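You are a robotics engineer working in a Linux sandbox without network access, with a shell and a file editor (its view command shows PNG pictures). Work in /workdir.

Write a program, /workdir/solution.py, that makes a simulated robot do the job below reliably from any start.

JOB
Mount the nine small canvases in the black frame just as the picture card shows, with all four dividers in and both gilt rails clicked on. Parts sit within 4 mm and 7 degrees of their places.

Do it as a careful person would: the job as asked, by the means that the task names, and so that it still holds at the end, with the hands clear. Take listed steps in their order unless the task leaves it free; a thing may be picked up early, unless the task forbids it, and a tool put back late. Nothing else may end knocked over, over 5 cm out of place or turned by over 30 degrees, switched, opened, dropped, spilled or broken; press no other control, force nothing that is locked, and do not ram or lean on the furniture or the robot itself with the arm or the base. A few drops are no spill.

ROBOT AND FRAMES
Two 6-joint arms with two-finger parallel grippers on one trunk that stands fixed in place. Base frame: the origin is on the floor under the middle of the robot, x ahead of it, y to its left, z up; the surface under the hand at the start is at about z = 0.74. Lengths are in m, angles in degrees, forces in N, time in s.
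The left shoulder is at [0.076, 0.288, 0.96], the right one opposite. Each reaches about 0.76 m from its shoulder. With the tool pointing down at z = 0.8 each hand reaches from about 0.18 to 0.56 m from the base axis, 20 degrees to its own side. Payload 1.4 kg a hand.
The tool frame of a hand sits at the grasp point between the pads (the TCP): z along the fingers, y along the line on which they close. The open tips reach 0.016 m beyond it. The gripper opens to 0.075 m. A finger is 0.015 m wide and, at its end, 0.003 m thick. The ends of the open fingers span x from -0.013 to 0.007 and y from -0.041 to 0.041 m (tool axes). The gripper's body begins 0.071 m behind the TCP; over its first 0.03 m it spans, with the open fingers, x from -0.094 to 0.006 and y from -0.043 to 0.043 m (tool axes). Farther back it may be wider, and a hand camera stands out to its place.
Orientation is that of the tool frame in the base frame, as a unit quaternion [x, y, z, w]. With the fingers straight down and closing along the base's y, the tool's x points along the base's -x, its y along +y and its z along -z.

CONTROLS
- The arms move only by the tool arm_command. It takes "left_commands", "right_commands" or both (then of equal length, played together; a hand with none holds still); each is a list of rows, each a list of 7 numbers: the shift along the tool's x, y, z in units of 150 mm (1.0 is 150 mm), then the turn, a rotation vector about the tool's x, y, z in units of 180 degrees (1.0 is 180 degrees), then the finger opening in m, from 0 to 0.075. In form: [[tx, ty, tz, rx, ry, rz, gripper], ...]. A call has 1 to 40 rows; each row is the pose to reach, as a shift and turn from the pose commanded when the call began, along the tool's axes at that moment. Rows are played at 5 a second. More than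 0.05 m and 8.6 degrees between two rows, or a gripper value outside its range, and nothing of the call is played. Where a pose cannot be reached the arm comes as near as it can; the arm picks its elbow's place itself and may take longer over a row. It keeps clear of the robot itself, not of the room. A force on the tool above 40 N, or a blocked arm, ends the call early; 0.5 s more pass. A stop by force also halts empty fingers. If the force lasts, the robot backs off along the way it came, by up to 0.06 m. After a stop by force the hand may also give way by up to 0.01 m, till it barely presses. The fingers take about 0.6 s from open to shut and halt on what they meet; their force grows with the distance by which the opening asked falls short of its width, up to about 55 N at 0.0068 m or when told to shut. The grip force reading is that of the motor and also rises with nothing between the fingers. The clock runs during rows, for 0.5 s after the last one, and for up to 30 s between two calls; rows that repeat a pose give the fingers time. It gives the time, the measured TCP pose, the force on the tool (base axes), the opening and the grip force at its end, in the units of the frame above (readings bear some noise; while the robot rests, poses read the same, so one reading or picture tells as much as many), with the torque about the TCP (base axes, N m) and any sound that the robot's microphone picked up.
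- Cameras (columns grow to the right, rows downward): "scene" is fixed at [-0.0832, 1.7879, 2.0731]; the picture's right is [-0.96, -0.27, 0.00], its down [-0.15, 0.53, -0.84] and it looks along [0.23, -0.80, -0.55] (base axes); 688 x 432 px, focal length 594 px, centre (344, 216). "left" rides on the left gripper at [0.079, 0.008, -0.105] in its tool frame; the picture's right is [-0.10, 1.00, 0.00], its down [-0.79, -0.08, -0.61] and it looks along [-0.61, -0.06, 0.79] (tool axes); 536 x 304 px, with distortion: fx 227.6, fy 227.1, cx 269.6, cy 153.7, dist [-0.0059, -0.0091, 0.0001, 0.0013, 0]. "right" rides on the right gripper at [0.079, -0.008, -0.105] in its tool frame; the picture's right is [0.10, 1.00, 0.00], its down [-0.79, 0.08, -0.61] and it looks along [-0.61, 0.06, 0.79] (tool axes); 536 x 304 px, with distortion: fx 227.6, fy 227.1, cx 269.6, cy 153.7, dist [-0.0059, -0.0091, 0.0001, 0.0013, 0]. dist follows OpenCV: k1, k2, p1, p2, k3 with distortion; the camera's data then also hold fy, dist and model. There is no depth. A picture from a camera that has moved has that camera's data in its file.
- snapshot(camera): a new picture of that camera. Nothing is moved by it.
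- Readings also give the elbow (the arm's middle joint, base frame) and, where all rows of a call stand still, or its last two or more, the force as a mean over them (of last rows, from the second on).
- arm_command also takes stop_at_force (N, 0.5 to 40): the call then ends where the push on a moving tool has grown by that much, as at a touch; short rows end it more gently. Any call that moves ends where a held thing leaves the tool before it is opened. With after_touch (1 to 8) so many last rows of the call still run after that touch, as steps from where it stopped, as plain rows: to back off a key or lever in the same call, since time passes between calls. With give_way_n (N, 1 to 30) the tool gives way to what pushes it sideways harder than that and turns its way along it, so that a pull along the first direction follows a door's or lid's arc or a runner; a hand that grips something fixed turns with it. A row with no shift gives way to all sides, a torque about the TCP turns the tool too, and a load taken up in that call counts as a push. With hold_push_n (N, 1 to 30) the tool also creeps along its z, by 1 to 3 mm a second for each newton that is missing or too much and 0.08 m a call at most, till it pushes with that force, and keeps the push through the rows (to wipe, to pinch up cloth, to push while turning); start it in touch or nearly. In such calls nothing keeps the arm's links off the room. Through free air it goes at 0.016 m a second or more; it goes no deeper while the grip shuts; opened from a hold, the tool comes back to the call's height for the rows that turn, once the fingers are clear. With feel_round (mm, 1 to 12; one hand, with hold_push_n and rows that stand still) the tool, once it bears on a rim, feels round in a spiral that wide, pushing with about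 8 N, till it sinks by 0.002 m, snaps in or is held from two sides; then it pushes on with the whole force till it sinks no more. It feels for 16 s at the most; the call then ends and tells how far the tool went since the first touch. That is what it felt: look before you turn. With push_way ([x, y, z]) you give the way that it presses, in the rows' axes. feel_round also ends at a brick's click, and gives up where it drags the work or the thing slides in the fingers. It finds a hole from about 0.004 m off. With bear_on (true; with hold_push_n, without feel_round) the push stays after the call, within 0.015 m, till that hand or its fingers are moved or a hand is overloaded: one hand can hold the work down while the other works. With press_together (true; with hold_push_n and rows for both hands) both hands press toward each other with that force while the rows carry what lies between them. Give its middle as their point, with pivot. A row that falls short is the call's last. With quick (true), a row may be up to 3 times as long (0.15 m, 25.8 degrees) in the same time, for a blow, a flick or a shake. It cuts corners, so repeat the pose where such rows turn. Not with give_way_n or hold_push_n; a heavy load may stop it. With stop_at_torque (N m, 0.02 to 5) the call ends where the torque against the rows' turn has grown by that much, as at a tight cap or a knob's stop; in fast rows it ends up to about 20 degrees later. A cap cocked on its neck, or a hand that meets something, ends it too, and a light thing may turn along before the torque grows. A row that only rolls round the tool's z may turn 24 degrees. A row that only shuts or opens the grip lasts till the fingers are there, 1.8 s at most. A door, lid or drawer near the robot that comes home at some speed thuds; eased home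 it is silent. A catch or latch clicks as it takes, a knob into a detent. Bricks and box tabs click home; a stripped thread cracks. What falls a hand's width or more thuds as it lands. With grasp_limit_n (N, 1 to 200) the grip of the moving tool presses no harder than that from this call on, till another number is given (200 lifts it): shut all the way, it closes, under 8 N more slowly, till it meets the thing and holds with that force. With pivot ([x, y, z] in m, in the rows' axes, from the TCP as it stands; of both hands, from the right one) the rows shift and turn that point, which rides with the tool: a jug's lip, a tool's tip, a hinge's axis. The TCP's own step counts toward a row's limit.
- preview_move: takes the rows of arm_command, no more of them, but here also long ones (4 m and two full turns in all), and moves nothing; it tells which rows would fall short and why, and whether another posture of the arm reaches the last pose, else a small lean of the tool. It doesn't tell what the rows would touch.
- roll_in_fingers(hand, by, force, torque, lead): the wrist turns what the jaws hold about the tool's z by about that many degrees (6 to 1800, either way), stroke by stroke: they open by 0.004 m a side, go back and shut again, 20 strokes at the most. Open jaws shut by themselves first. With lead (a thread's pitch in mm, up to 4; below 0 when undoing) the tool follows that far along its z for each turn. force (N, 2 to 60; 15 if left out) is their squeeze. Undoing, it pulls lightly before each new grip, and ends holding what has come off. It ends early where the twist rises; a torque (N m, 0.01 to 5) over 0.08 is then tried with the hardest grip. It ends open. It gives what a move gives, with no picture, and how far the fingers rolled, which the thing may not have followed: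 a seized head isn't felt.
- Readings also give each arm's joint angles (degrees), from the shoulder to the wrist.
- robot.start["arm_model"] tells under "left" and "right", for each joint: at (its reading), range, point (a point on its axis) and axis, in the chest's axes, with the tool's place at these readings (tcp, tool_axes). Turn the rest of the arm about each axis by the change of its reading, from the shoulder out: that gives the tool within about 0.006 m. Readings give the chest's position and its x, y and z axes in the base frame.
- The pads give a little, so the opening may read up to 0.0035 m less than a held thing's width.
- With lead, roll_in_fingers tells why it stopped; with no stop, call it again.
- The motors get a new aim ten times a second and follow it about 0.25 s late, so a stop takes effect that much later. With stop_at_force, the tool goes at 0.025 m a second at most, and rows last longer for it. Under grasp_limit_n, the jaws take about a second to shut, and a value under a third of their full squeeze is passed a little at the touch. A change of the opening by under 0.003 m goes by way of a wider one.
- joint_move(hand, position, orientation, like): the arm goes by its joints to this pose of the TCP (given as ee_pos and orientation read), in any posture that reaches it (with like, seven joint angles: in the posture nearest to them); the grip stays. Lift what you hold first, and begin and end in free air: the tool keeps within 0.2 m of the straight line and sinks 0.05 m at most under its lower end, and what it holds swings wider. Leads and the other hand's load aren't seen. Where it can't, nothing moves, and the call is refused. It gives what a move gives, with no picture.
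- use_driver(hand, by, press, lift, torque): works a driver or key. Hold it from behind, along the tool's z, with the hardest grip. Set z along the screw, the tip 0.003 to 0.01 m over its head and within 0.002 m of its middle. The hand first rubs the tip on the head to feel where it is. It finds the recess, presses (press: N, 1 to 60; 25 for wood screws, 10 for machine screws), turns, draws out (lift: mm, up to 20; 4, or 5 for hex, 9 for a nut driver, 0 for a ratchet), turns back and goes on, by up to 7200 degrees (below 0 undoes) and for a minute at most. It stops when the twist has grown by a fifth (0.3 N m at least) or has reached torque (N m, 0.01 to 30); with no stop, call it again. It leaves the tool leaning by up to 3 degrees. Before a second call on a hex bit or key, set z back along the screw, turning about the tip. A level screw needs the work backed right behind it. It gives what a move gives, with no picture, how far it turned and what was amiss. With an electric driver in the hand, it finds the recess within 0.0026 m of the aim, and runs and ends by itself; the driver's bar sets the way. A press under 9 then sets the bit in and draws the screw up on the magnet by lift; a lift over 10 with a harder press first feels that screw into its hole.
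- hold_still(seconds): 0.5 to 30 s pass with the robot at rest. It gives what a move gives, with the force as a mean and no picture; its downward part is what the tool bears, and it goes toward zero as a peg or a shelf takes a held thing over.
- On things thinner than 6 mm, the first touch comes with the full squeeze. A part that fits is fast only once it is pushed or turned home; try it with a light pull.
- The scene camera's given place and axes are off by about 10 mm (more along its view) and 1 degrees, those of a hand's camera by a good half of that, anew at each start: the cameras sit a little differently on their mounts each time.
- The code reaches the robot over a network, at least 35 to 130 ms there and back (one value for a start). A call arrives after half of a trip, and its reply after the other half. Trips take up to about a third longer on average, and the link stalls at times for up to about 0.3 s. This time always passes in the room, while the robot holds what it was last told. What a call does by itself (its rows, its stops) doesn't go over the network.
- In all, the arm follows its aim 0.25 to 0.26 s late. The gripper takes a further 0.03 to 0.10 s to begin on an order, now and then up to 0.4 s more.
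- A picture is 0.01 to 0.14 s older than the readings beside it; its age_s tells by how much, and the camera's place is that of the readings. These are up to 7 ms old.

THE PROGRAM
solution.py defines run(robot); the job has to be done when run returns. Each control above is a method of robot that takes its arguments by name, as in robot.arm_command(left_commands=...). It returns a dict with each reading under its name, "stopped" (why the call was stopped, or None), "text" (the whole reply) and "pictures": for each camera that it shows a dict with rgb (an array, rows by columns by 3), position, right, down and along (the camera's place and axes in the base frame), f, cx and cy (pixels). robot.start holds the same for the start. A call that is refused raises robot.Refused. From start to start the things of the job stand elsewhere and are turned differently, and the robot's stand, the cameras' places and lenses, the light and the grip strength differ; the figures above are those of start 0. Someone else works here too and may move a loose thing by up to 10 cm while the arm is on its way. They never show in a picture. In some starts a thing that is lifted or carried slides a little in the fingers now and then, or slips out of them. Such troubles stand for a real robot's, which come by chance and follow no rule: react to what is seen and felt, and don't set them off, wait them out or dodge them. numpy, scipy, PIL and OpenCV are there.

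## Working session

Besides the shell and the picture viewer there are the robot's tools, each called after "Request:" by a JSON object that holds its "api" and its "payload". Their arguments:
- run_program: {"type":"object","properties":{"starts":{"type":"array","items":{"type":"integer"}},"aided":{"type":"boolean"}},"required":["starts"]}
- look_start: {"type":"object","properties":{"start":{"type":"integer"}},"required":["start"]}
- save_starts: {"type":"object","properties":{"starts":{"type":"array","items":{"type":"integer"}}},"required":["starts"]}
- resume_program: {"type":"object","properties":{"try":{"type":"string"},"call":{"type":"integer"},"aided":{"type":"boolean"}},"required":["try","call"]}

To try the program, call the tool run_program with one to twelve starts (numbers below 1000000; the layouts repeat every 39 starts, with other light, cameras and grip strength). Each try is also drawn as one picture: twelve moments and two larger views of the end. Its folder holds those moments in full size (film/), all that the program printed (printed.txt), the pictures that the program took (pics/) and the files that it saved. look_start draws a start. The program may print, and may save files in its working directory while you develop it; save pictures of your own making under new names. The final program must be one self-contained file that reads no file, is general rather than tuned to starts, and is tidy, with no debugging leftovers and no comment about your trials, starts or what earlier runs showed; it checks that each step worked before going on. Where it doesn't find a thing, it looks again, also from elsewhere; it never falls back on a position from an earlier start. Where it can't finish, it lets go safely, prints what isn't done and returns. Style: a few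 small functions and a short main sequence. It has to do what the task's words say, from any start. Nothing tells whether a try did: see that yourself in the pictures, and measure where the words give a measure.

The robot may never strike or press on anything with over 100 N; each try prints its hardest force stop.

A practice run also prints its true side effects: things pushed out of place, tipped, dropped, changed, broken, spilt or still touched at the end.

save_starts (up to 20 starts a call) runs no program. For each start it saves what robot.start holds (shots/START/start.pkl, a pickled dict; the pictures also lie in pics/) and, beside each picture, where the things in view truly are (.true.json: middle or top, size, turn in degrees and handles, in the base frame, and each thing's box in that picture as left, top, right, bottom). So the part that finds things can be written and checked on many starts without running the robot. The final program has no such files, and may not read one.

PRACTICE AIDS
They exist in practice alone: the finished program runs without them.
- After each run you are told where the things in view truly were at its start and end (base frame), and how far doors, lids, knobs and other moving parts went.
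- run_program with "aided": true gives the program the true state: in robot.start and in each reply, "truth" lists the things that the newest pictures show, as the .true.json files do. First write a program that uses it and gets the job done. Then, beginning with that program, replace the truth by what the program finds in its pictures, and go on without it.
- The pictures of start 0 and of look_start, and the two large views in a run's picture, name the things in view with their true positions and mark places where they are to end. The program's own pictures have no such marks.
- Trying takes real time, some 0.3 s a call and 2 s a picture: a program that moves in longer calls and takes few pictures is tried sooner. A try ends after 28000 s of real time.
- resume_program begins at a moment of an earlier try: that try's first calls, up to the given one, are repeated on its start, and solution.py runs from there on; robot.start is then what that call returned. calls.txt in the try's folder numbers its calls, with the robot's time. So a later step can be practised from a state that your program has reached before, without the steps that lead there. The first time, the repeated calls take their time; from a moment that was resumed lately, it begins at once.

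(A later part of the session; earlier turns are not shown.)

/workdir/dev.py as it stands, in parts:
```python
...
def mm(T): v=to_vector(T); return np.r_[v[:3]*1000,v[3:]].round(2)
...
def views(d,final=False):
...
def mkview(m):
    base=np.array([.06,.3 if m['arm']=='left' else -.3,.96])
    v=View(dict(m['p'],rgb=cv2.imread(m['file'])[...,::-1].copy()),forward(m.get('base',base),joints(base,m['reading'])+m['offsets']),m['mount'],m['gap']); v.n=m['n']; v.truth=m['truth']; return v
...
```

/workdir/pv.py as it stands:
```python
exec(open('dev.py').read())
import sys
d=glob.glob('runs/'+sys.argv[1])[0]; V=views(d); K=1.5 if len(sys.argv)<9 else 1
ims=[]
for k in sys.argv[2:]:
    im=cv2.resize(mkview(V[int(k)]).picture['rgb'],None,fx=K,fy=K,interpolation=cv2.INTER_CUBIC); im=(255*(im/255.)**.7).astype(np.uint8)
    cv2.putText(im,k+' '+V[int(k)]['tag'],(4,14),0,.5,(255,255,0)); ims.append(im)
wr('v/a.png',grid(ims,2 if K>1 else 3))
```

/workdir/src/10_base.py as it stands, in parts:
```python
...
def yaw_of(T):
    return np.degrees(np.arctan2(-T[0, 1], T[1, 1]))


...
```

```bash
cd /workdir; cat > lg.sh <<'E'
#!/bin/bash
# condensed log
grep -v "frame 0.[6-9]\|held [01].[06-9]\|  seen \|line up 0" runs/$1/log.txt | cut -c1-${2:-150}
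E
chmod +x lg.sh; ./lg.sh 022_start23 | head -170
```

```text
calibrate left 8 0.97 [ 0.    0.29  0.38 -1.26 -0.27 -3.19] [388.23 -87.44 740.    -0.    -0.   -90.15]
calibrate right 8 0.72 [-0.    0.15 -0.27 -1.3   0.16 -5.27] [388.24 -85.02 740.     0.     0.   -89.88]
card [ 0.92  0.92 -0.56  0.94  0.86  0.91  0.94  0.91  0.74] [-0.1   0.21 -0.56 -0.03  0.05 -0.03  0.22 -0.06  0.67]
124 PLAN grey divider 0.3 left side -90 lean 0 [379.68 128.33 750.6   88.59] [388.17 -52.02 746.    90.12] True
    loose 0.97 [-0.18 -0.55 -1.04 -0.38  0.27 -0.08] n 36
    at 0.59 [-1.48  0.79  1.09 -0.2   0.02  0.03] n 37
   line up 1 [ 0.1   0.51 -1.2   0.17 -0.31 -0.12]
   stroke 0 [ 1.49  0.19  0.23 -1.51  0.08  0.39]  TRUE(0 -1 z 0..1 yaw 0) n 41
   sits 0.97 [0.65 0.74 0.01] obl 0.46 TRUE(0 -0 z 0..0 yaw 0) n 42
   sits 0.97 [1.03 0.32 0.04] obl -0.48 TRUE(0 -0 z 0..0 yaw 0) n 43
174 PLAN grey divider 0.9 left side -90 lean 8 [382.06 216.3  750.82  88.61] [ 387.25 -118.34  746.45   89.02] True
    loose 0.93 [ 2.75  0.27 -0.87 -0.12  0.08  0.26] n 44
    at 0.63 [-2.19 -0.5   1.23  0.19 -0.03  0.22] n 45
   line up 1 [-0.32  0.21 -0.21  0.05 -0.11  0.01]
   stroke 0 [ 0.87 -0.52 -0.35 -1.35  0.23 -0.07]  TRUE(0 -2 z 0..0 yaw 0) n 49
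   sits 0.96 [0.1  0.21 0.02] obl 0.49 TRUE(1 -1 z 0..0 yaw 0) n 50
   sits 0.96 [0.23 0.42 0.01] obl -0.21 TRUE(1 -1 z 0..0 yaw 0) n 51
216 PLAN white divider 0.1 left side -90 lean 0 [378.44  84.17 751.48  88.59] [357.47 -83.05 748.5   -1.45] True
    loose 1.00 [ 0.96 -0.24  0.1  -0.17  0.13  0.47] n 52
    at 0.70 [-1.25  0.47 -0.14 -0.44 -0.18  0.  ] n 53
   line up 1 [ 0.13 -0.4   0.46  0.21  0.56 -0.26]
   stroke 0 [-0.1   0.05  0.44  1.5  -0.4  -0.01]  TRUE(-1 -1 z 0..1 yaw 0) n 57
   sits 0.69 [0.76 0.8  0.01] obl 0.39 TRUE(1 0 z 0..0 yaw 0) n 58
   sits 0.67 [0.54 1.09 0.01] obl -0.48 TRUE(1 0 z 0..0 yaw 0) n 59
269 PLAN white divider 0.5 left side -90 lean 8 [380.79 172.08 751.44  88.51] [422.   -83.72 746.5   -0.91] True
    loose 1.00 [ 2.63  0.67 -0.12 -0.19  0.02  0.7 ] n 60
    at 0.78 [-0.91 -0.2   0.48 -0.21 -0.23 -0.12] n 61
   line up 1 [-1.47 -0.33 -0.74 -0.1   0.23 -0.23]
   line up 2 [-1.66  0.41 -2.17  0.1   0.13 -0.33]
   line up 3 [-0.63  0.68 -0.57  0.25 -0.08 -0.19]
   stroke 0 [ 0.18 -0.01  1.14  1.2   0.21  0.29]  TRUE(0 -0 z 0..0 yaw 0) n 67
   sits 0.74 [0.31 0.12 0.02] obl 0.45 TRUE(-0 1 z 0..0 yaw 0) n 68
   sits 0.69 [0.22 0.07 0.02] obl -0.55 TRUE(-0 1 z 0..0 yaw 0) n 69
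351 PLAN lake canvas 5.6 right side 180 lean 13 [ 208.88 -313.58  732.97 -142.74] [ 268.   -420.    740.    149.15] False
    loose 0.83 [-5.07 -4.84  4.74 -0.06 -0.38  1.23] n 70
    at 0.61 [ 0.42 -0.17  1.45  0.22  0.62 -0.04] n 71
   set down [ 1.36 -0.33 -1.5   0.13  0.06  0.14]
386 PLAN lake canvas 0.0 right side 180 lean 0 [ 267.11 -419.53  740.    149.18] [322.21 -17.11 745.34 -90.85] True
    loose 0.85 [-1.94  0.97 -3.87  0.29  0.36 -0.19] n 73
    at 0.63 [ 1.26  0.88  0.7  -0.48 -0.61  0.21] n 74
   line up 1 [ 1.17 -1.65 -1.42 -0.5  -0.21  0.08]
   line up 2 [-0.39  0.07 -0.47  0.12  0.18 -0.  ]
   stroke 0 [ 1.64  0.42 -1.49 -0.23  0.34 -0.09]  TRUE(-1 0 z 0..1 yaw -1) n 79
   sits 0.94 [1.07 0.35 3.87] obl 0.35 TRUE(-1 -1 z 0..0 yaw -1) n 80
432 PLAN lake canvas 0.0 left side -0 lean 0 [320.29 -13.94 750.05 -90.18] [268.   220.   740.    -0.18] False
    loose 0.89 [ 1.26 -0.58 -1.37 -0.29  1.99 -1.72] n 81
    at 0.79 [ 0.39 -0.59 -1.   -0.45  1.97  0.11] n 82
   set down [-1.19  1.66 -0.16  0.1  -0.1   0.1 ]
471 PLAN lake canvas 0.0 left side -0 lean 0 [266.82 221.46 740.    -0.08] [320.3  -13.93 748.05 -90.18] True
    loose 0.80 [ 1.95  0.66 -2.64 -0.03 -0.61 -0.15] n 84
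    at 0.71 [-0.44  0.17 -0.02  0.16 -0.75 -0.1 ] n 85
   line up 1 [-0.5  -0.92 -0.33 -0.22  0.19 -0.07]
   line up 2 [-0.09  0.05  0.12  0.05 -0.06 -0.13]
   stroke 0 [ 0.69 -0.34 -0.19  0.11 -0.08 -0.05]  TRUE(0 -0 z 1..2 yaw 1) n 90
   sits 0.96 [1.38 0.3  2.7 ] obl -0.39 TRUE(1 -0 z 0..0 yaw 1) n 91
519 PLAN field canvas 3.9 right side 90 lean 13 [ 209.01 -202.99  740.62 -126.23] [ 318.   -149.61  747.35  -90.88] True
    loose 0.70 [-1.63 -1.03 -2.55 -0.65 -0.05  0.41] n 92
    at 0.52 [ 0.15 -0.85  0.69 -0.55  0.58  0.06] n 93
   line up 1 [-0.37 -0.79  0.9   0.37 -0.2   0.15]
   line up 2 [ 0.22 -0.75 -1.25 -1.19  0.08 -0.09]
    held 0.55 [ 0.32 -0.02  0.63 -0.09 -0.91 -0.03] n 98
   line up 3 [ 0.22  0.63  0.26  0.73 -0.03 -0.09]
   stroke 0 [ 1.08 -0.27 -0.47  0.03 -0.38 -0.11]  TRUE(1 1 z 0..1 yaw 0) n 99
   sits 0.94 [0.52 0.18 1.4 ] obl 0.02 TRUE(1 0 z 0..0 yaw 0) n 100
577 PLAN sun canvas 0.8 right side 90 lean 0 [ 294.54 -272.37  738.05   17.36] [383.71 -82.99 745.66 -90.41] True
    loose 0.77 [ 3.42  0.6  -0.79  0.04  0.11  0.34] n 101
    at 0.76 [ 0.48  0.01 -0.34  0.1   0.4   0.22] n 102
   line up 1 [-0.15 -1.29  0.82  1.62  0.11 -0.1 ]
   line up 2 [-0.31 -0.04  0.74  0.24  0.02  0.33]
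   stroke 0 [ 1.91  0.   -0.38  0.19  0.11  0.22]  TRUE(-0 1 z 0..1 yaw 1) n 107
   sits 0.85 [0.29 1.16 1.36] obl 0.02 TRUE(-0 2 z 0..0 yaw 1) n 108
619 PLAN cloud canvas 0.5 right side 180 lean 10 [ 261.01 -516.96  737.86   58.45] [452.43 -82.57 745.81 -90.35] True
    loose 0.91 [ 0.36 -0.94  0.56  0.33  1.02 -0.62] n 109
    at 0.88 [-0.64  0.19  0.12  0.01 -1.68  0.11] n 110
    held 0.32 [ 0.06 -0.35 -0.   -0.02 -0.33  0.17] n 111
   line up 1 [-0.87  0.03  0.88  0.35  0.1   0.01]
   line up 2 [-0.75  0.23  1.26  0.22  0.07  0.03]
   line up 3 [ 0.39 -0.26 -0.29 -0.02 -0.26  0.18]
   stroke 0 [ 1.73 -1.01 -1.17 -0.74  0.31  0.04]  TRUE(-0 1 z 0..1 yaw 0) n 116
   sits 0.78 [0.62 1.23 2.11] obl 0.53 TRUE(1 -2 z 0..0 yaw 0) n 117
688 PLAN bird canvas 2.0 right side -0 lean 0 [ 400.6  -255.77  736.64   71.71] [ 296.   -300.    740.     89.46] False
    loose 0.98 [-0.69  0.03  1.23  0.22 -0.8  -0.57] n 118
    at 0.98 [ 0.92  1.4  -0.35  0.1  -0.89  0.18] n 119
   set down [ 1.39  0.9   0.16 -0.34 -0.15  0.1 ]
711 PLAN bird canvas 0.0 right side 180 lean 0 [ 295.47 -298.45  740.     89.64] [ 452.58 -149.21  746.51  -90.53] True
    loose 0.98 [-1.65  0.46 -3.54  0.18  0.74  1.88] n 121
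    at 0.96 [ 0.06 -1.23 -0.61 -0.44 -1.02  0.11] n 122
   line up 1 [-0.33  0.1   0.77  0.18 -0.35 -0.04]
   stroke 0 [ 0.72  0.94 -1.68 -0.37 -0.11  0.02]  TRUE(-0 -1 z 0..1 yaw 0) n 126
   sits 0.94 [0.57 1.54 3.21] obl 0.35 TRUE(-0 -1 z 0..0 yaw 0) n 127
746 PLAN bird canvas 0.0 right side 180 lean 0 [ 451.05 -147.38  748.53  -90.25] [ 240.   -460.    740.     89.75] False
    loose 1.00 [ 1.66  0.15 -2.78  0.59  0.31 -0.54] n 128
    at 0.98 [ 0.93  2.27 -1.93 -0.6  -0.59  0.26] n 129
   set down [ 1.03  0.99 -0.37 -0.08 -0.03  0.07]
772 PLAN bird canvas 0.2 right side 180 lean 0 [ 239.21 -458.57  740.     89.82] [ 451.07 -147.37  746.53  -90.25] True
    loose 0.99 [-1.21  1.08 -2.68  0.24  1.1   0.47] n 131
    at 0.99 [ 1.82  0.14  0.16 -0.68 -1.62 -0.14] n 132
   line up 1 [-1.66  0.01  1.24  0.39 -0.23  0.11]
   line up 2 [ 1.    0.67 -0.06  0.21  0.07 -0.16]
   line up 3 [-0.03  0.16  0.06  0.19 -0.04 -0.23]
   stroke 0 [ 1.02 -0.24 -1.46 -0.68 -0.1  -0.04]  TRUE(-1 0 z 0..1 yaw 0) n 138
   sits 0.95 [0.58 1.4  2.43] obl 0.37 TRUE(-1 -2 z 0..0 yaw 0) n 139
823 PLAN barn canvas 0.0 right side 90 lean 0 [ 406.93 -405.18  732.86 -173.5 ] [ 384.96 -147.11  746.41  -90.31] True
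    loose 1.00 [ 3.56  1.5   3.31  0.76 -0.18  0.07] n 140
    at 0.97 [-1.76  0.31 -0.25 -0.09 -1.13  0.11] n 141
    held 0.51 [-0.64  0.07  0.57 -0.09  0.61 -0.01] n 144
   line up 1 [-0.52 -0.71  0.67 -0.6  -0.2   0.22]
    held 0.52 [-0.14  0.01  0.31 -0.06  0.03 -0.05] n 145
   line up 2 [ 0.04 -0.7   0.    0.05 -0.11 -0.09]
    held 0.52 [ 0.03  0.01  0.11 -0.02 -0.15 -0.01] n 146
   line up 3 [ 0.16  0.1   0.69  0.15 -0.03 -0.18]
   stroke 0 [ 0.63  0.14 -1.64  0.41  0.18 -0.04]  TRUE(-1 -1 z 0..1 yaw 0) n 147
   sits 1.00 [0.46 0.25 1.31] obl 0.02 TRUE(-1 -1 z 0..0 yaw 0) n 148
880 PLAN tree canvas 0.5 right side 180 lean 10 [ 513.65 -306.88  736.39  153.47] [318.63 -82.31 745.25 -90.75] True
    loose 0.91 [-2.36  3.7   0.24  0.03  1.06 -0.43] n 149
    at 0.78 [-0.66  2.   -0.72 -0.47 -1.26  0.44] n 150
   line up 1 [-0.19  0.05  0.4   0.16 -0.29  0.49]
   stroke 0 [ 1.8  -0.09 -1.71 -1.02  0.57 -0.08]  TRUE(0 -0 z 0..1 yaw 0) n 154
   sits 0.79 [2.49 0.71 3.82] obl 0.53 TRUE(0 -2 z 0..0 yaw 0) n 155
916 PLAN tree canvas 0.0 right side 90 lean 0 [319.78 -79.44 748.88 -90.67] [ 240.   -460.    740.    179.33] False
    loose 0.68 [ 2.24 -5.16  0.71 -4.02 -0.62 -0.11] n 156
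    at 0.50 [-1.56 -0.27  1.96  0.    4.19  0.07] n 157
    held 0.56 [ 0.27  1.19 -0.35  0.06  0.09  0.1 ] n 158
   set down [-0.11 -2.36  3.84 -0.52  0.27  0.35]
943 PLAN tree canvas 0.4 right side 90 lean 0 [ 239.41 -457.7   740.    179.26] [319.78 -79.42 746.88 -90.67] True
    loose 0.83 [ 1.54  5.79 -3.1   1.13 -0.28  0.6 ] n 159
    at 0.74 [-0.02 -0.85  1.06 -0.59 -1.41  0.03] n 160
   line up 1 [-0.54 -2.15  0.64 -0.36 -0.33  0.16]
    held 0.48 [-0.14 -0.01 -0.09 -0.07  0.31 -0.04] n 164
   line up 2 [-0.62 -0.23  1.36 -0.48  0.09 -0.02]
   stroke 0 [-0.35 -1.43 -0.76  0.19 -0.04 -0.17]  TRUE(1 -1 z 0..1 yaw 0) n 165
   sits 0.90 [0.98 3.75 8.95] obl 0.01 TRUE(1 -1 z 0..0 yaw 0) n 166
994 PLAN tree canvas 0.0 right side 90 lean 0 [318.88 -81.58 747.67 -90.6 ] [ 240.  -460.   740.   179.4] False
    loose 0.60 [-0.55 -6.19  3.46 -4.66  0.11  0.27] n 167
    at 0.63 [-1.07 -1.48 -0.77  0.19  4.48 -0.04] n 168
    held 0.55 [ 0.15  1.22 -0.44 -0.01 -0.08  0.13] n 169
   set down [ 1.99 -2.72  4.43 -0.71 -0.03  0.21]
1019 PLAN tree canvas 0.0 right side 90 lean 0 [ 240.17 -460.18  740.    179.3 ] [318.88 -81.57 745.67 -90.6 ] True
    loose 0.79 [ 4.46  0.88 -3.24  0.94 -0.15  0.32] n 170
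    at 0.72 [ 1.05  0.24  0.77 -0.18 -1.36  0.42] n 171
    held 0.50 [-0.62  0.05  0.75 -0.    0.41 -0.03] n 174
   line up 1 [-0.81 -0.78  0.46 -0.32  0.16  0.3 ]
    held 0.49 [-0.24 -0.01  0.01 -0.04  0.45 -0.06] n 175
   line up 2 [-0.05  0.02  0.66 -0.35 -0.03 -0.2 ]
   stroke 0 [ 0.38 -0.79 -1.24  0.31 -0.18 -0.28]  TRUE(1 0 z 0..1 yaw 0) n 176
   sits 0.96 [0.51 2.31 6.95] obl 0.01 TRUE(1 0 z 0..0 yaw 0) n 177
1061 PLAN tree canvas 0.0 right side 90 lean 0 [318.84 -81.71 747.88 -90.6 ] [ 268.  -460.   740.   -90.6] False
    loose 0.63 [-1.55 -4.91  2.51 -4.2   1.17  0.27] n 178
    at 0.60 [-1.07 -1.55 -1.11  1.39  4.08  0.01] n 179
    held 0.54 [ 0.4   1.02 -0.25  0.15 -0.23 -0.52] n 180
   set down [-2.04 -0.99  3.93 -0.17 -0.01 -0.12]
1086 PLAN tree canvas 0.0 right side 90 lean 0 [ 268.68 -459.33  740.    -90.73] [318.84 -81.7  745.88 -90.6 ] True
    loose 0.82 [ 0.02  3.03 -3.75 -0.02 -0.07  0.23] n 181
    at 0.81 [-0.63  0.39  0.35 -0.14  0.26  0.31] n 182
    held 0.51 [-0.79 -0.02  0.83 -0.01  0.64 -0.02] n 185
   line up 1 [-0.68 -0.87  0.78 -0.38  0.07  0.01]
    held 0.50 [-0.22  0.09  0.18 -0.03  0.24  0.03] n 186
   line up 2 [ 0.7  -0.3   0.11 -0.22  0.01 -0.06]
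    held 0.46 [ 0.12 -0.06 -0.28 -0.01  0.04 -0.06] n 187
   line up 3 [-0.03  0.05  0.43  0.01  0.18  0.1 ]
   stroke 0 [ 1.06 -0.31 -1.14  0.49 -0.09 -0.2 ]  TRUE(0 1 z 0..1 yaw 0) n 188
   sits 0.98 [0.62 1.66 6.1 ] obl 0.01 TRUE(1 0 z 0..0 yaw 0) n 189
1126 PLAN tree canvas 0.0 right side 90 lean 0 [318.67 -81.71 747.69 -90.62] [ 268.   -460.    740.    -60.62] False
    loose 0.60 [-1.29 -4.91  3.08 -4.46  1.01  0.52] n 190
    at 0.49 [-1.   -1.27  0.51  1.26  4.66 -0.  ] n 191
    held 0.54 [ 0.07  1.29 -0.43  0.19  0.03 -0.63] n 192
   set down [-0.21  0.43  5.03 -0.07 -0.37 -0.19]
1150 PLAN tree canvas 0.0 right side 90 lean 0 [ 268.14 -459.38  740.    -60.8 ] [318.66 -81.69 745.69 -90.62] True
    loose 0.92 [ 0.35  3.79 -3.26 -0.17  0.06  0.11] n 193
    at 0.86 [-1.06  0.55  0.53 -0.15  0.45 -0.04] n 194
```

```bash
cd /workdir; ./lg.sh 022_start7 175| grep -v "loose 0.[6-9]\|loose 1\|  at 0.[5-9]\|line up [12]\|set down" | awk '/PLAN/{c=($0~/canvas/)} !c||/TEXT|TROUB|locat/' | head -120
```

```text
calibrate left 8 0.62 [ 0.    0.26  0.08  1.14  0.22 -2.23] [338.19 -44.32 740.     0.     0.   177.99]
calibrate right 8 1.15 [ 0.    0.24 -0.39  4.64 -3.09 -3.51] [342.96 -32.21 740.     0.     0.   177.58]
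card [-1.21  0.65  0.87  0.92  0.9   0.94  0.94  0.93  0.68] [-0.83  0.19  0.07 -0.06 -0.03 -0.06  0.15 -0.2   0.63]
DRAW [342.96 -32.21 740.     0.     0.   177.58] [380.   -12.21 740.     0.     0.   177.58] []
    frame 0.53 [6.55 6.71 1.35 1.17 0.01 0.09]
155 PLAN grey divider 0.1 left side -90 lean 0 [386.12 254.71 750.63  87.21] [400.41 -26.95 745.18  -2.79] True
   line up 3 [ 0.1  -0.22  0.5  -0.07 -0.02  0.12]
   stroke 0 [ 1.36 -0.22 -0.62  0.68 -0.13 -0.02]  TRUE(0 -1 z 0..0 yaw 0) n 45
   sits 0.98 [0.39 0.26 0.03] obl 0.53 TRUE(0 -1 z 0..0 yaw 0) n 46
   sits 0.96 [0.79 1.08 0.05] obl -0.50 TRUE(0 -1 z 0..0 yaw 0) n 47
222 PLAN grey divider 0.2 left side -90 lean 0 [381.7  166.64 750.56  87.19] [332.99 -26.34 745.74  -2.58] True
   stroke 0 [ 1.25  0.19 -0.93  0.86 -0.09  0.11]  TRUE(-0 -0 z 0..0 yaw 0) n 53
   sits 0.97 [0.46 0.55 0.03] obl 0.54 TRUE(-0 -0 z 0..0 yaw 0) n 54
   sits 0.96 [0.91 1.15 0.05] obl -0.50 TRUE(-0 -0 z 0..0 yaw 0) n 55
268 PLAN white divider 0.0 left side -90 lean 0 [379.29 122.58 751.52  87.12] [366.52   4.1  746.2   87.7 ] True
   stroke 0 [ 0.46 -0.37 -0.36 -1.35  0.22 -0.03]  TRUE(0 -1 z 0..0 yaw 0) n 61
   sits 0.75 [0.26 0.15 0.04] obl 0.50 TRUE(0 -1 z 0..0 yaw 0) n 62
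   sits 0.72 [0.62 0.09 0.03] obl -0.48 TRUE(0 -1 z 0..0 yaw 0) n 63
312 PLAN white divider 0.0 left side -90 lean 0 [383.83 210.54 751.23  87.05] [364.1  -59.73 745.82  87.58] True
   stroke 0 [ 0.58 -1.08 -0.21 -1.38  0.1  -0.17]  TRUE(-0 -0 z 0..0 yaw 0) n 70
   sits 0.76 [1.09 0.47 0.04] obl 0.50 TRUE(-0 1 z 0..0 yaw 0) n 71
   sits 0.73 [0.92 0.2  0.01] obl -0.49 TRUE(-0 1 z 0..0 yaw 0) n 72
888 PLAN gilt rail 1.1 left side -90 lean 8 [477.54 319.95 739.13  98.04] [473.96 -24.94 755.08  -3.33] True
    frame 0.15 [ 2.97 -0.23 -7.29  1.4  -0.27 -1.61]
    frame 0.24 [-9.16  6.72  2.01 -0.15 -0.24 -3.62]
  frame again 0.57
940 PLAN gilt rail 0.2 left side -90 lean 0 [ 493.11  339.87  740.   -178.52] [367.8  -68.1  755.78 -13.43] True
   TEXT left heard: snap
   stroke 0 [ 1.    0.84  0.25  1.68 -0.08 -0.33] snap TRUE(2 0 z 0..0 yaw 1) n 161
   TEXT left heard: pop
   sits 0.91 [0.83 1.07 0.07] obl 0.46 TRUE(2 0 z 1..2 yaw 0) n 162
   sits 0.73 [2.93 0.17 0.05] obl -0.44 TRUE(2 0 z 1..2 yaw 0) n 163
987 PLAN gilt rail 4.7 right side 90 lean 0 [364.09 -71.75 757.74 -14.54] [ 296.   -380.    740.   -164.55] False
    held 0.55 [ 2.15 -0.86 -0.    0.14  0.05 -0.08] n 166
   TEXT right the right forearm leant on something, up to 7 N
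   TEXT right the right forearm leant on something, up to 13 N
   TEXT right the right forearm leant on something, up to 10 N
   TEXT right the right forearm leant on something, up to 13 N
   TEXT right the right forearm leant on something, up to 16 N
   TEXT right the right forearm leant on something, up to 19 N
   TEXT right the right forearm leant on something, up to 24 N | stops so far: 1 | stopped in row 2 (right hand): the arm was blocked; the commanded pose is now the measured o
  TROUBLE the right arm was stopped: stopped in row 2 (right hand): the arm was blocked; the commanded pose is now the measured one
   TEXT right the right forearm leant on something, up to 4 N | stops so far: 1
   TEXT right stops so far: 1
   TEXT right stops so far: 1
  located gilt rail [ 317.37 -377.12  749.71    0.34    0.13   25.91] 0.53
1038 PLAN gilt rail 0.0 right side -90 lean 0 [ 317.37 -377.12  749.71   25.91] [ 408.   -220.    740.   -179.55] False
   TEXT right stops so far: 1
   TEXT right the right forearm leant on something, up to 7 N | stops so far: 1
   TEXT right stops so far: 1
   TEXT right stops so far: 1
    at 0.05 [-0.84  0.52  0.13 -0.08  0.48  0.24] n 169
   TEXT right stops so far: 1
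   TEXT right stops so far: 1
  TROUBLE the gilt rail is not in the fingers
   TEXT right stops so far: 1
   TEXT right stops so far: 1
   TEXT right stops so far: 1
  located gilt rail [ 333.73 -375.27  741.27   -0.42    0.79   38.27] 0.75
1061 PLAN gilt rail 0.0 right side -90 lean 0 [ 333.73 -375.27  741.27   38.27] [364.1  -71.76 755.74 165.45] True
   TEXT right stops so far: 1
   TEXT right the right forearm leant on something, up to 5 N | stops so far: 1
   TEXT right stops so far: 1
   TEXT right stops so far: 1
   TEXT right stops so far: 1
    frame 0.43 [-0.22 -2.52  0.24 -0.21  0.3  -0.46]
   TEXT right stops so far: 1
   TEXT right stops so far: 1
   TEXT right stops so far: 1
   TEXT right stops so far: 1
   TEXT right stops so far: 1
   TEXT right stops so far: 1
   TEXT right stops so far: 1
   line up 3 [-0.29 -0.75 -0.06  0.02 -0.06 -0.01]
   TEXT right stops so far: 1
   TEXT right stops so far: 1
   TEXT right stops so far: 1
   TEXT right stops so far: 1
   TEXT right heard: snap | stops so far: 1
   stroke 0 [ 1.47 -0.79  0.37 -1.13  0.13  0.38] snap TRUE(-1 -1 z 0..1 yaw 0) n 179
   TEXT right stops so far: 1
   TEXT right stops so far: 1
   TEXT right stops so far: 1
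    frame 1.00 [ 0.99 -0.94 -0.14  0.45 -0.37 -0.29]
   sits 0.85 [1.74 0.19 0.05] obl 0.52 TRUE(-1 0 z 0..0 yaw 0) n 180
   TEXT right stops so far: 1
   sits 0.84 [2.05 0.58 0.06] obl -0.48 TRUE(-1 0 z 0..0 yaw 0) n 181
1137 PLAN gilt rail 4.7 right side -90 lean 0 [364.87 -61.71 757.08 164.16] [ 324.   -300.    740.    164.16] False
   TEXT right stops so far: 1
   TEXT right stops so far: 1
   TEXT right stops so far: 1
   TEXT right heard: pop | stops so far: 1
   TEXT right stops so far: 1
   TEXT right stops so far: 1
   TEXT right stops so far: 1
   TEXT right stops so far: 1
   TEXT right stops so far: 1
   TEXT right stops so far: 1
1165 PLAN gilt rail 0.0 right side -90 lean 0 [ 322.23 -299.26  740.    164.43] [364.85 -61.7  755.08 164.16] True
   TEXT right stops so far: 1
   TEXT right stops so far: 1
   TEXT right stops so far: 1
   TEXT right stops so far: 1
   TEXT right stops so far: 1
   TEXT right stops so far: 1
   TEXT right stops so far: 1
   TEXT right stops so far: 1
   TEXT right stops so far: 1
   TEXT right stops so far: 1
   TEXT right stops so far: 1
   TEXT right stops so far: 1
   TEXT right stops so far: 1
   line up 3 [-0.52 -0.09  0.68 -0.08  0.07 -0.19]
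   TEXT right stops so far: 1
   stroke 0 [ 2.37 -0.81 -0.05 -1.04  0.09 -0.27]  TRUE(-1 0 z 2..4 yaw 0) n 192
   TEXT right stops so far: 1
   TEXT right stops so far: 1
   TEXT right stops so far: 1
    frame 1.00 [ 0.05 -1.19 -0.08  0.48 -0.44 -0.04]
   sits 0.81 [1.91 0.33 0.06] obl 0.52 TRUE(-1 0 z 1..2 yaw 0) n 193
```

View /workdir/runs/022_start7/film.png

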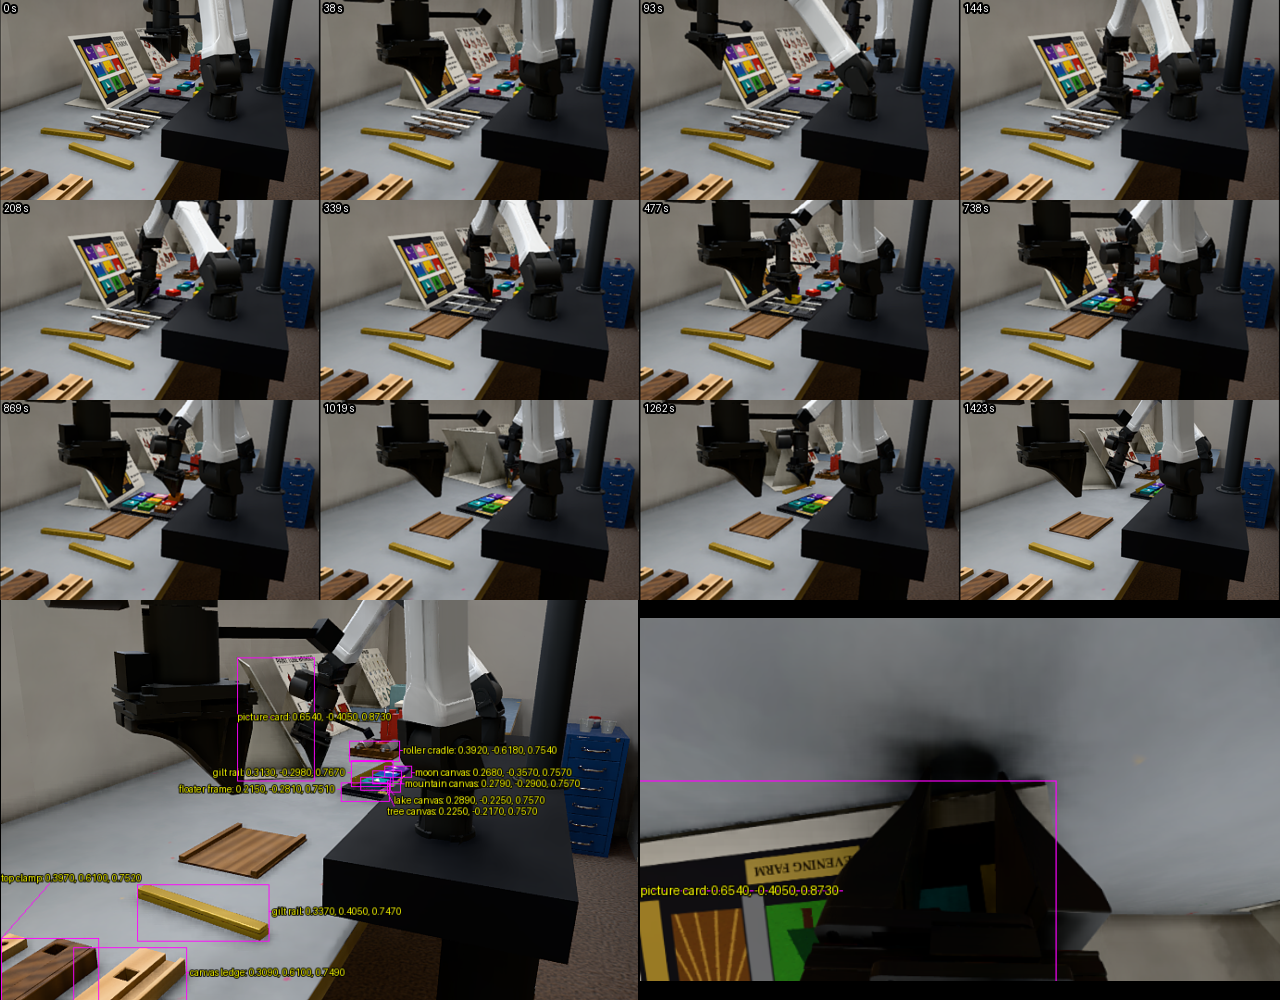

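```bash
cd /workdir; python3 pv.py 022_start7 149 150 151 152 153 154 155 156 160 161 162 163 164 166 167; grep -n -A45 "^888 PLAN" runs/022_start7/log.txt | cut -c1-150; python3 - <<'E'
exec(open('dev.py').read())
V=views('runs/022_start7')
for m in V[144:168]:
    v=mkview(m); print(m['n'],m['arm'],round(m['time']),mm(v.hand)[:3].round(0),round(yaw_of(v.hand)),[(t['name'][:7],t['centre'],t['yaw']) for t in m['truth'] if 'frame' in t['name'] or 'card' in t['name']])
E
```

```text
259:888 PLAN gilt rail 1.1 left side -90 lean 8 [477.54 319.95 739.13  98.04] [473.96 -24.94 755.08  -3.33] True
260-    loose 0.96 [ 3.81  0.84  0.09  0.06  0.02 -0.27] n 151
261-    at 0.90 [0.45 0.55 0.02 0.01 0.42 0.17] n 152
262-    held 0.86 [ 0.1   0.03 -0.    0.04  0.02  0.45] n 153
263-    frame 0.15 [ 2.97 -0.23 -7.29  1.4  -0.27 -1.61]
264-    frame 0.24 [-9.16  6.72  2.01 -0.15 -0.24 -3.62]
265-  frame again 0.57
266-   set down [-1.2  -2.23  2.   -0.76  0.73 -0.34]
267-940 PLAN gilt rail 0.2 left side -90 lean 0 [ 493.11  339.87  740.   -178.52] [367.8  -68.1  755.78 -13.43] True
268-    loose 0.94 [ 2.58 -3.93 -2.37  0.24 -0.04 -2.24] n 156
269-    at 0.87 [ 0.24  0.56  0.47  0.11 -0.49  0.08] n 157
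270-    held 0.86 [ 0.12 -0.15 -0.    0.02 -0.08  0.39] n 158
271-    frame 0.80 [ 3.47  2.71  0.84  0.41 -0.42 -1.64]
272-    held 0.72 [-0.13 -0.29 -0.01  0.04  0.07 -0.43] n 159
273-   line up 0 [ 3.39  8.9  34.34  1.26 -0.58  1.6 ]
274-    frame 0.73 [ 0.1  -0.05 -0.59 -0.22  0.06 -0.2 ]
275-    held 0.77 [-0.06  0.12 -0.01  0.04  0.13  0.02] n 160
276-   line up 1 [ 0.51  0.31  0.29 -0.18 -0.27  0.12]
277-   TEXT left heard: snap
278-    frame 0.72 [ 1.08  0.57  0.25  0.15 -0.07  0.27]
279-   stroke 0 [ 1.    0.84  0.25  1.68 -0.08 -0.33] snap TRUE(2 0 z 0..0 yaw 1) n 161
280-   TEXT left heard: pop
281-    frame 0.69 [ 1.15 -1.89 -0.78  0.08  0.07 -0.01]
282-   sits 0.91 [0.83 1.07 0.07] obl 0.46 TRUE(2 0 z 1..2 yaw 0) n 162
283-    frame 0.86 [-3.18  1.17 -0.39  0.26  0.72  0.47]
284-   sits 0.73 [2.93 0.17 0.05] obl -0.44 TRUE(2 0 z 1..2 yaw 0) n 163
285-987 PLAN gilt rail 4.7 right side 90 lean 0 [364.09 -71.75 757.74 -14.54] [ 296.   -380.    740.   -164.55] False
286-    loose 0.68 [ 1.59  0.16 -0.47  0.12  0.26 -0.57] n 164
287-    at 0.55 [-1.31 -0.52  0.02  0.13 -0.01 -0.16] n 165
288-    held 0.55 [ 2.15 -0.86 -0.    0.14  0.05 -0.08] n 166
289-   TEXT right the right forearm leant on something, up to 7 N
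290-   TEXT right the right forearm leant on something, up to 13 N
291-   TEXT right the right forearm leant on something, up to 10 N
292-   TEXT right the right forearm leant on something, up to 13 N
293-   TEXT right the right forearm leant on something, up to 16 N
294-   TEXT right the right forearm leant on something, up to 19 N
295-   set down [-19.91   9.33   7.99   1.12   5.32   0.08]
296-   TEXT right the right forearm leant on something, up to 24 N | stops so far: 1 | stopped in row 2 (right hand): the arm was blocked; the command
297-  TROUBLE the right arm was stopped: stopped in row 2 (right hand): the arm was blocked; the commanded pose is now the measured one
298-   TEXT right the right forearm leant on something, up to 4 N | stops so far: 1
299-   TEXT right stops so far: 1
300-   TEXT right stops so far: 1
301-  located gilt rail [ 317.37 -377.12  749.71    0.34    0.13   25.91] 0.53
302-1038 PLAN gilt rail 0.0 right side -90 lean 0 [ 317.37 -377.12  749.71   25.91] [ 408.   -220.    740.   -179.55] False
303-   TEXT right stops so far: 1
304-    loose 0.69 [ 7.06  0.02 -0.52  0.04 -0.01  1.66] n 168
144 right 850 [ 542. -505.  772.] 14 [('floater', [0.366, -0.021, 0.751], 178.0)]
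145 right 853 [ 543. -505.  815.] 14 [('floater', [0.366, -0.021, 0.751], 178.0)]
146 right 860 [295. -80. 820.] -4 [('floater', [0.366, -0.021, 0.751], 178.0)]
147 right 864 [296. -78. 792.] -4 [('floater', [0.366, -0.021, 0.751], 178.0)]
148 right 878 [297. -78. 791.] -4 [('floater', [0.366, -0.021, 0.751], 178.0)]
149 right 883 [297. -78. 775.] -4 [('floater', [0.366, -0.021, 0.751], 177.0)]
150 right 888 [322. -84. 820.] -15 [('floater', [0.366, -0.021, 0.751], 177.0)]
151 left 898 [430. 313. 807.] 8 [('floater', [0.366, -0.021, 0.751], 177.0)]
152 left 906 [429. 318. 762.] 8 [('floater', [0.366, -0.021, 0.751], 177.0)]
153 left 910 [425. 317. 803.] 8 [('floater', [0.366, -0.021, 0.751], 177.0)]
154 left 914 [490.  30. 825.] -91 [('floater', [0.31, -0.036, 0.751], 174.0)]
155 left 919 [263.  95. 959.] -30 [('floater', [0.266, -0.038, 0.751], 167.0)]
156 left 941 [492. 293. 807.] 91 [('floater', [0.266, -0.038, 0.751], 167.0)]
157 left 949 [490. 297. 759.] 89 [('floater', [0.266, -0.038, 0.751], 167.0)]
158 left 953 [488. 297. 801.] 89 [('floater', [0.266, -0.038, 0.751], 167.0)]
159 left 960 [380. -21. 824.] -103 [('floater', [0.262, -0.039, 0.751], 165.0)]
160 left 968 [376. -29. 788.] -105 [('floater', [0.262, -0.039, 0.751], 165.0)]
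161 left 976 [374. -30. 777.] -105 [('floater', [0.261, -0.038, 0.751], 165.0)]
162 left 982 [419. -17. 825.] -135 [('floater', [0.261, -0.038, 0.751], 165.0)]
163 left 987 [353. -72. 826.] -15 [('floater', [0.261, -0.038, 0.751], 165.0)]
164 right 1000 [ 353. -115.  827.] 75 [('floater', [0.261, -0.038, 0.751], 165.0)]
165 right 1006 [ 354. -115.  779.] 75 [('floater', [0.261, -0.038, 0.751], 165.0)]
166 right 1009 [ 353. -117.  821.] 75 [('floater', [0.261, -0.039, 0.751], 165.0)]
167 right 1038 [ 282. -327.  821.] -46 [('floater', [0.261, -0.039, 0.751], 165.0)]
```

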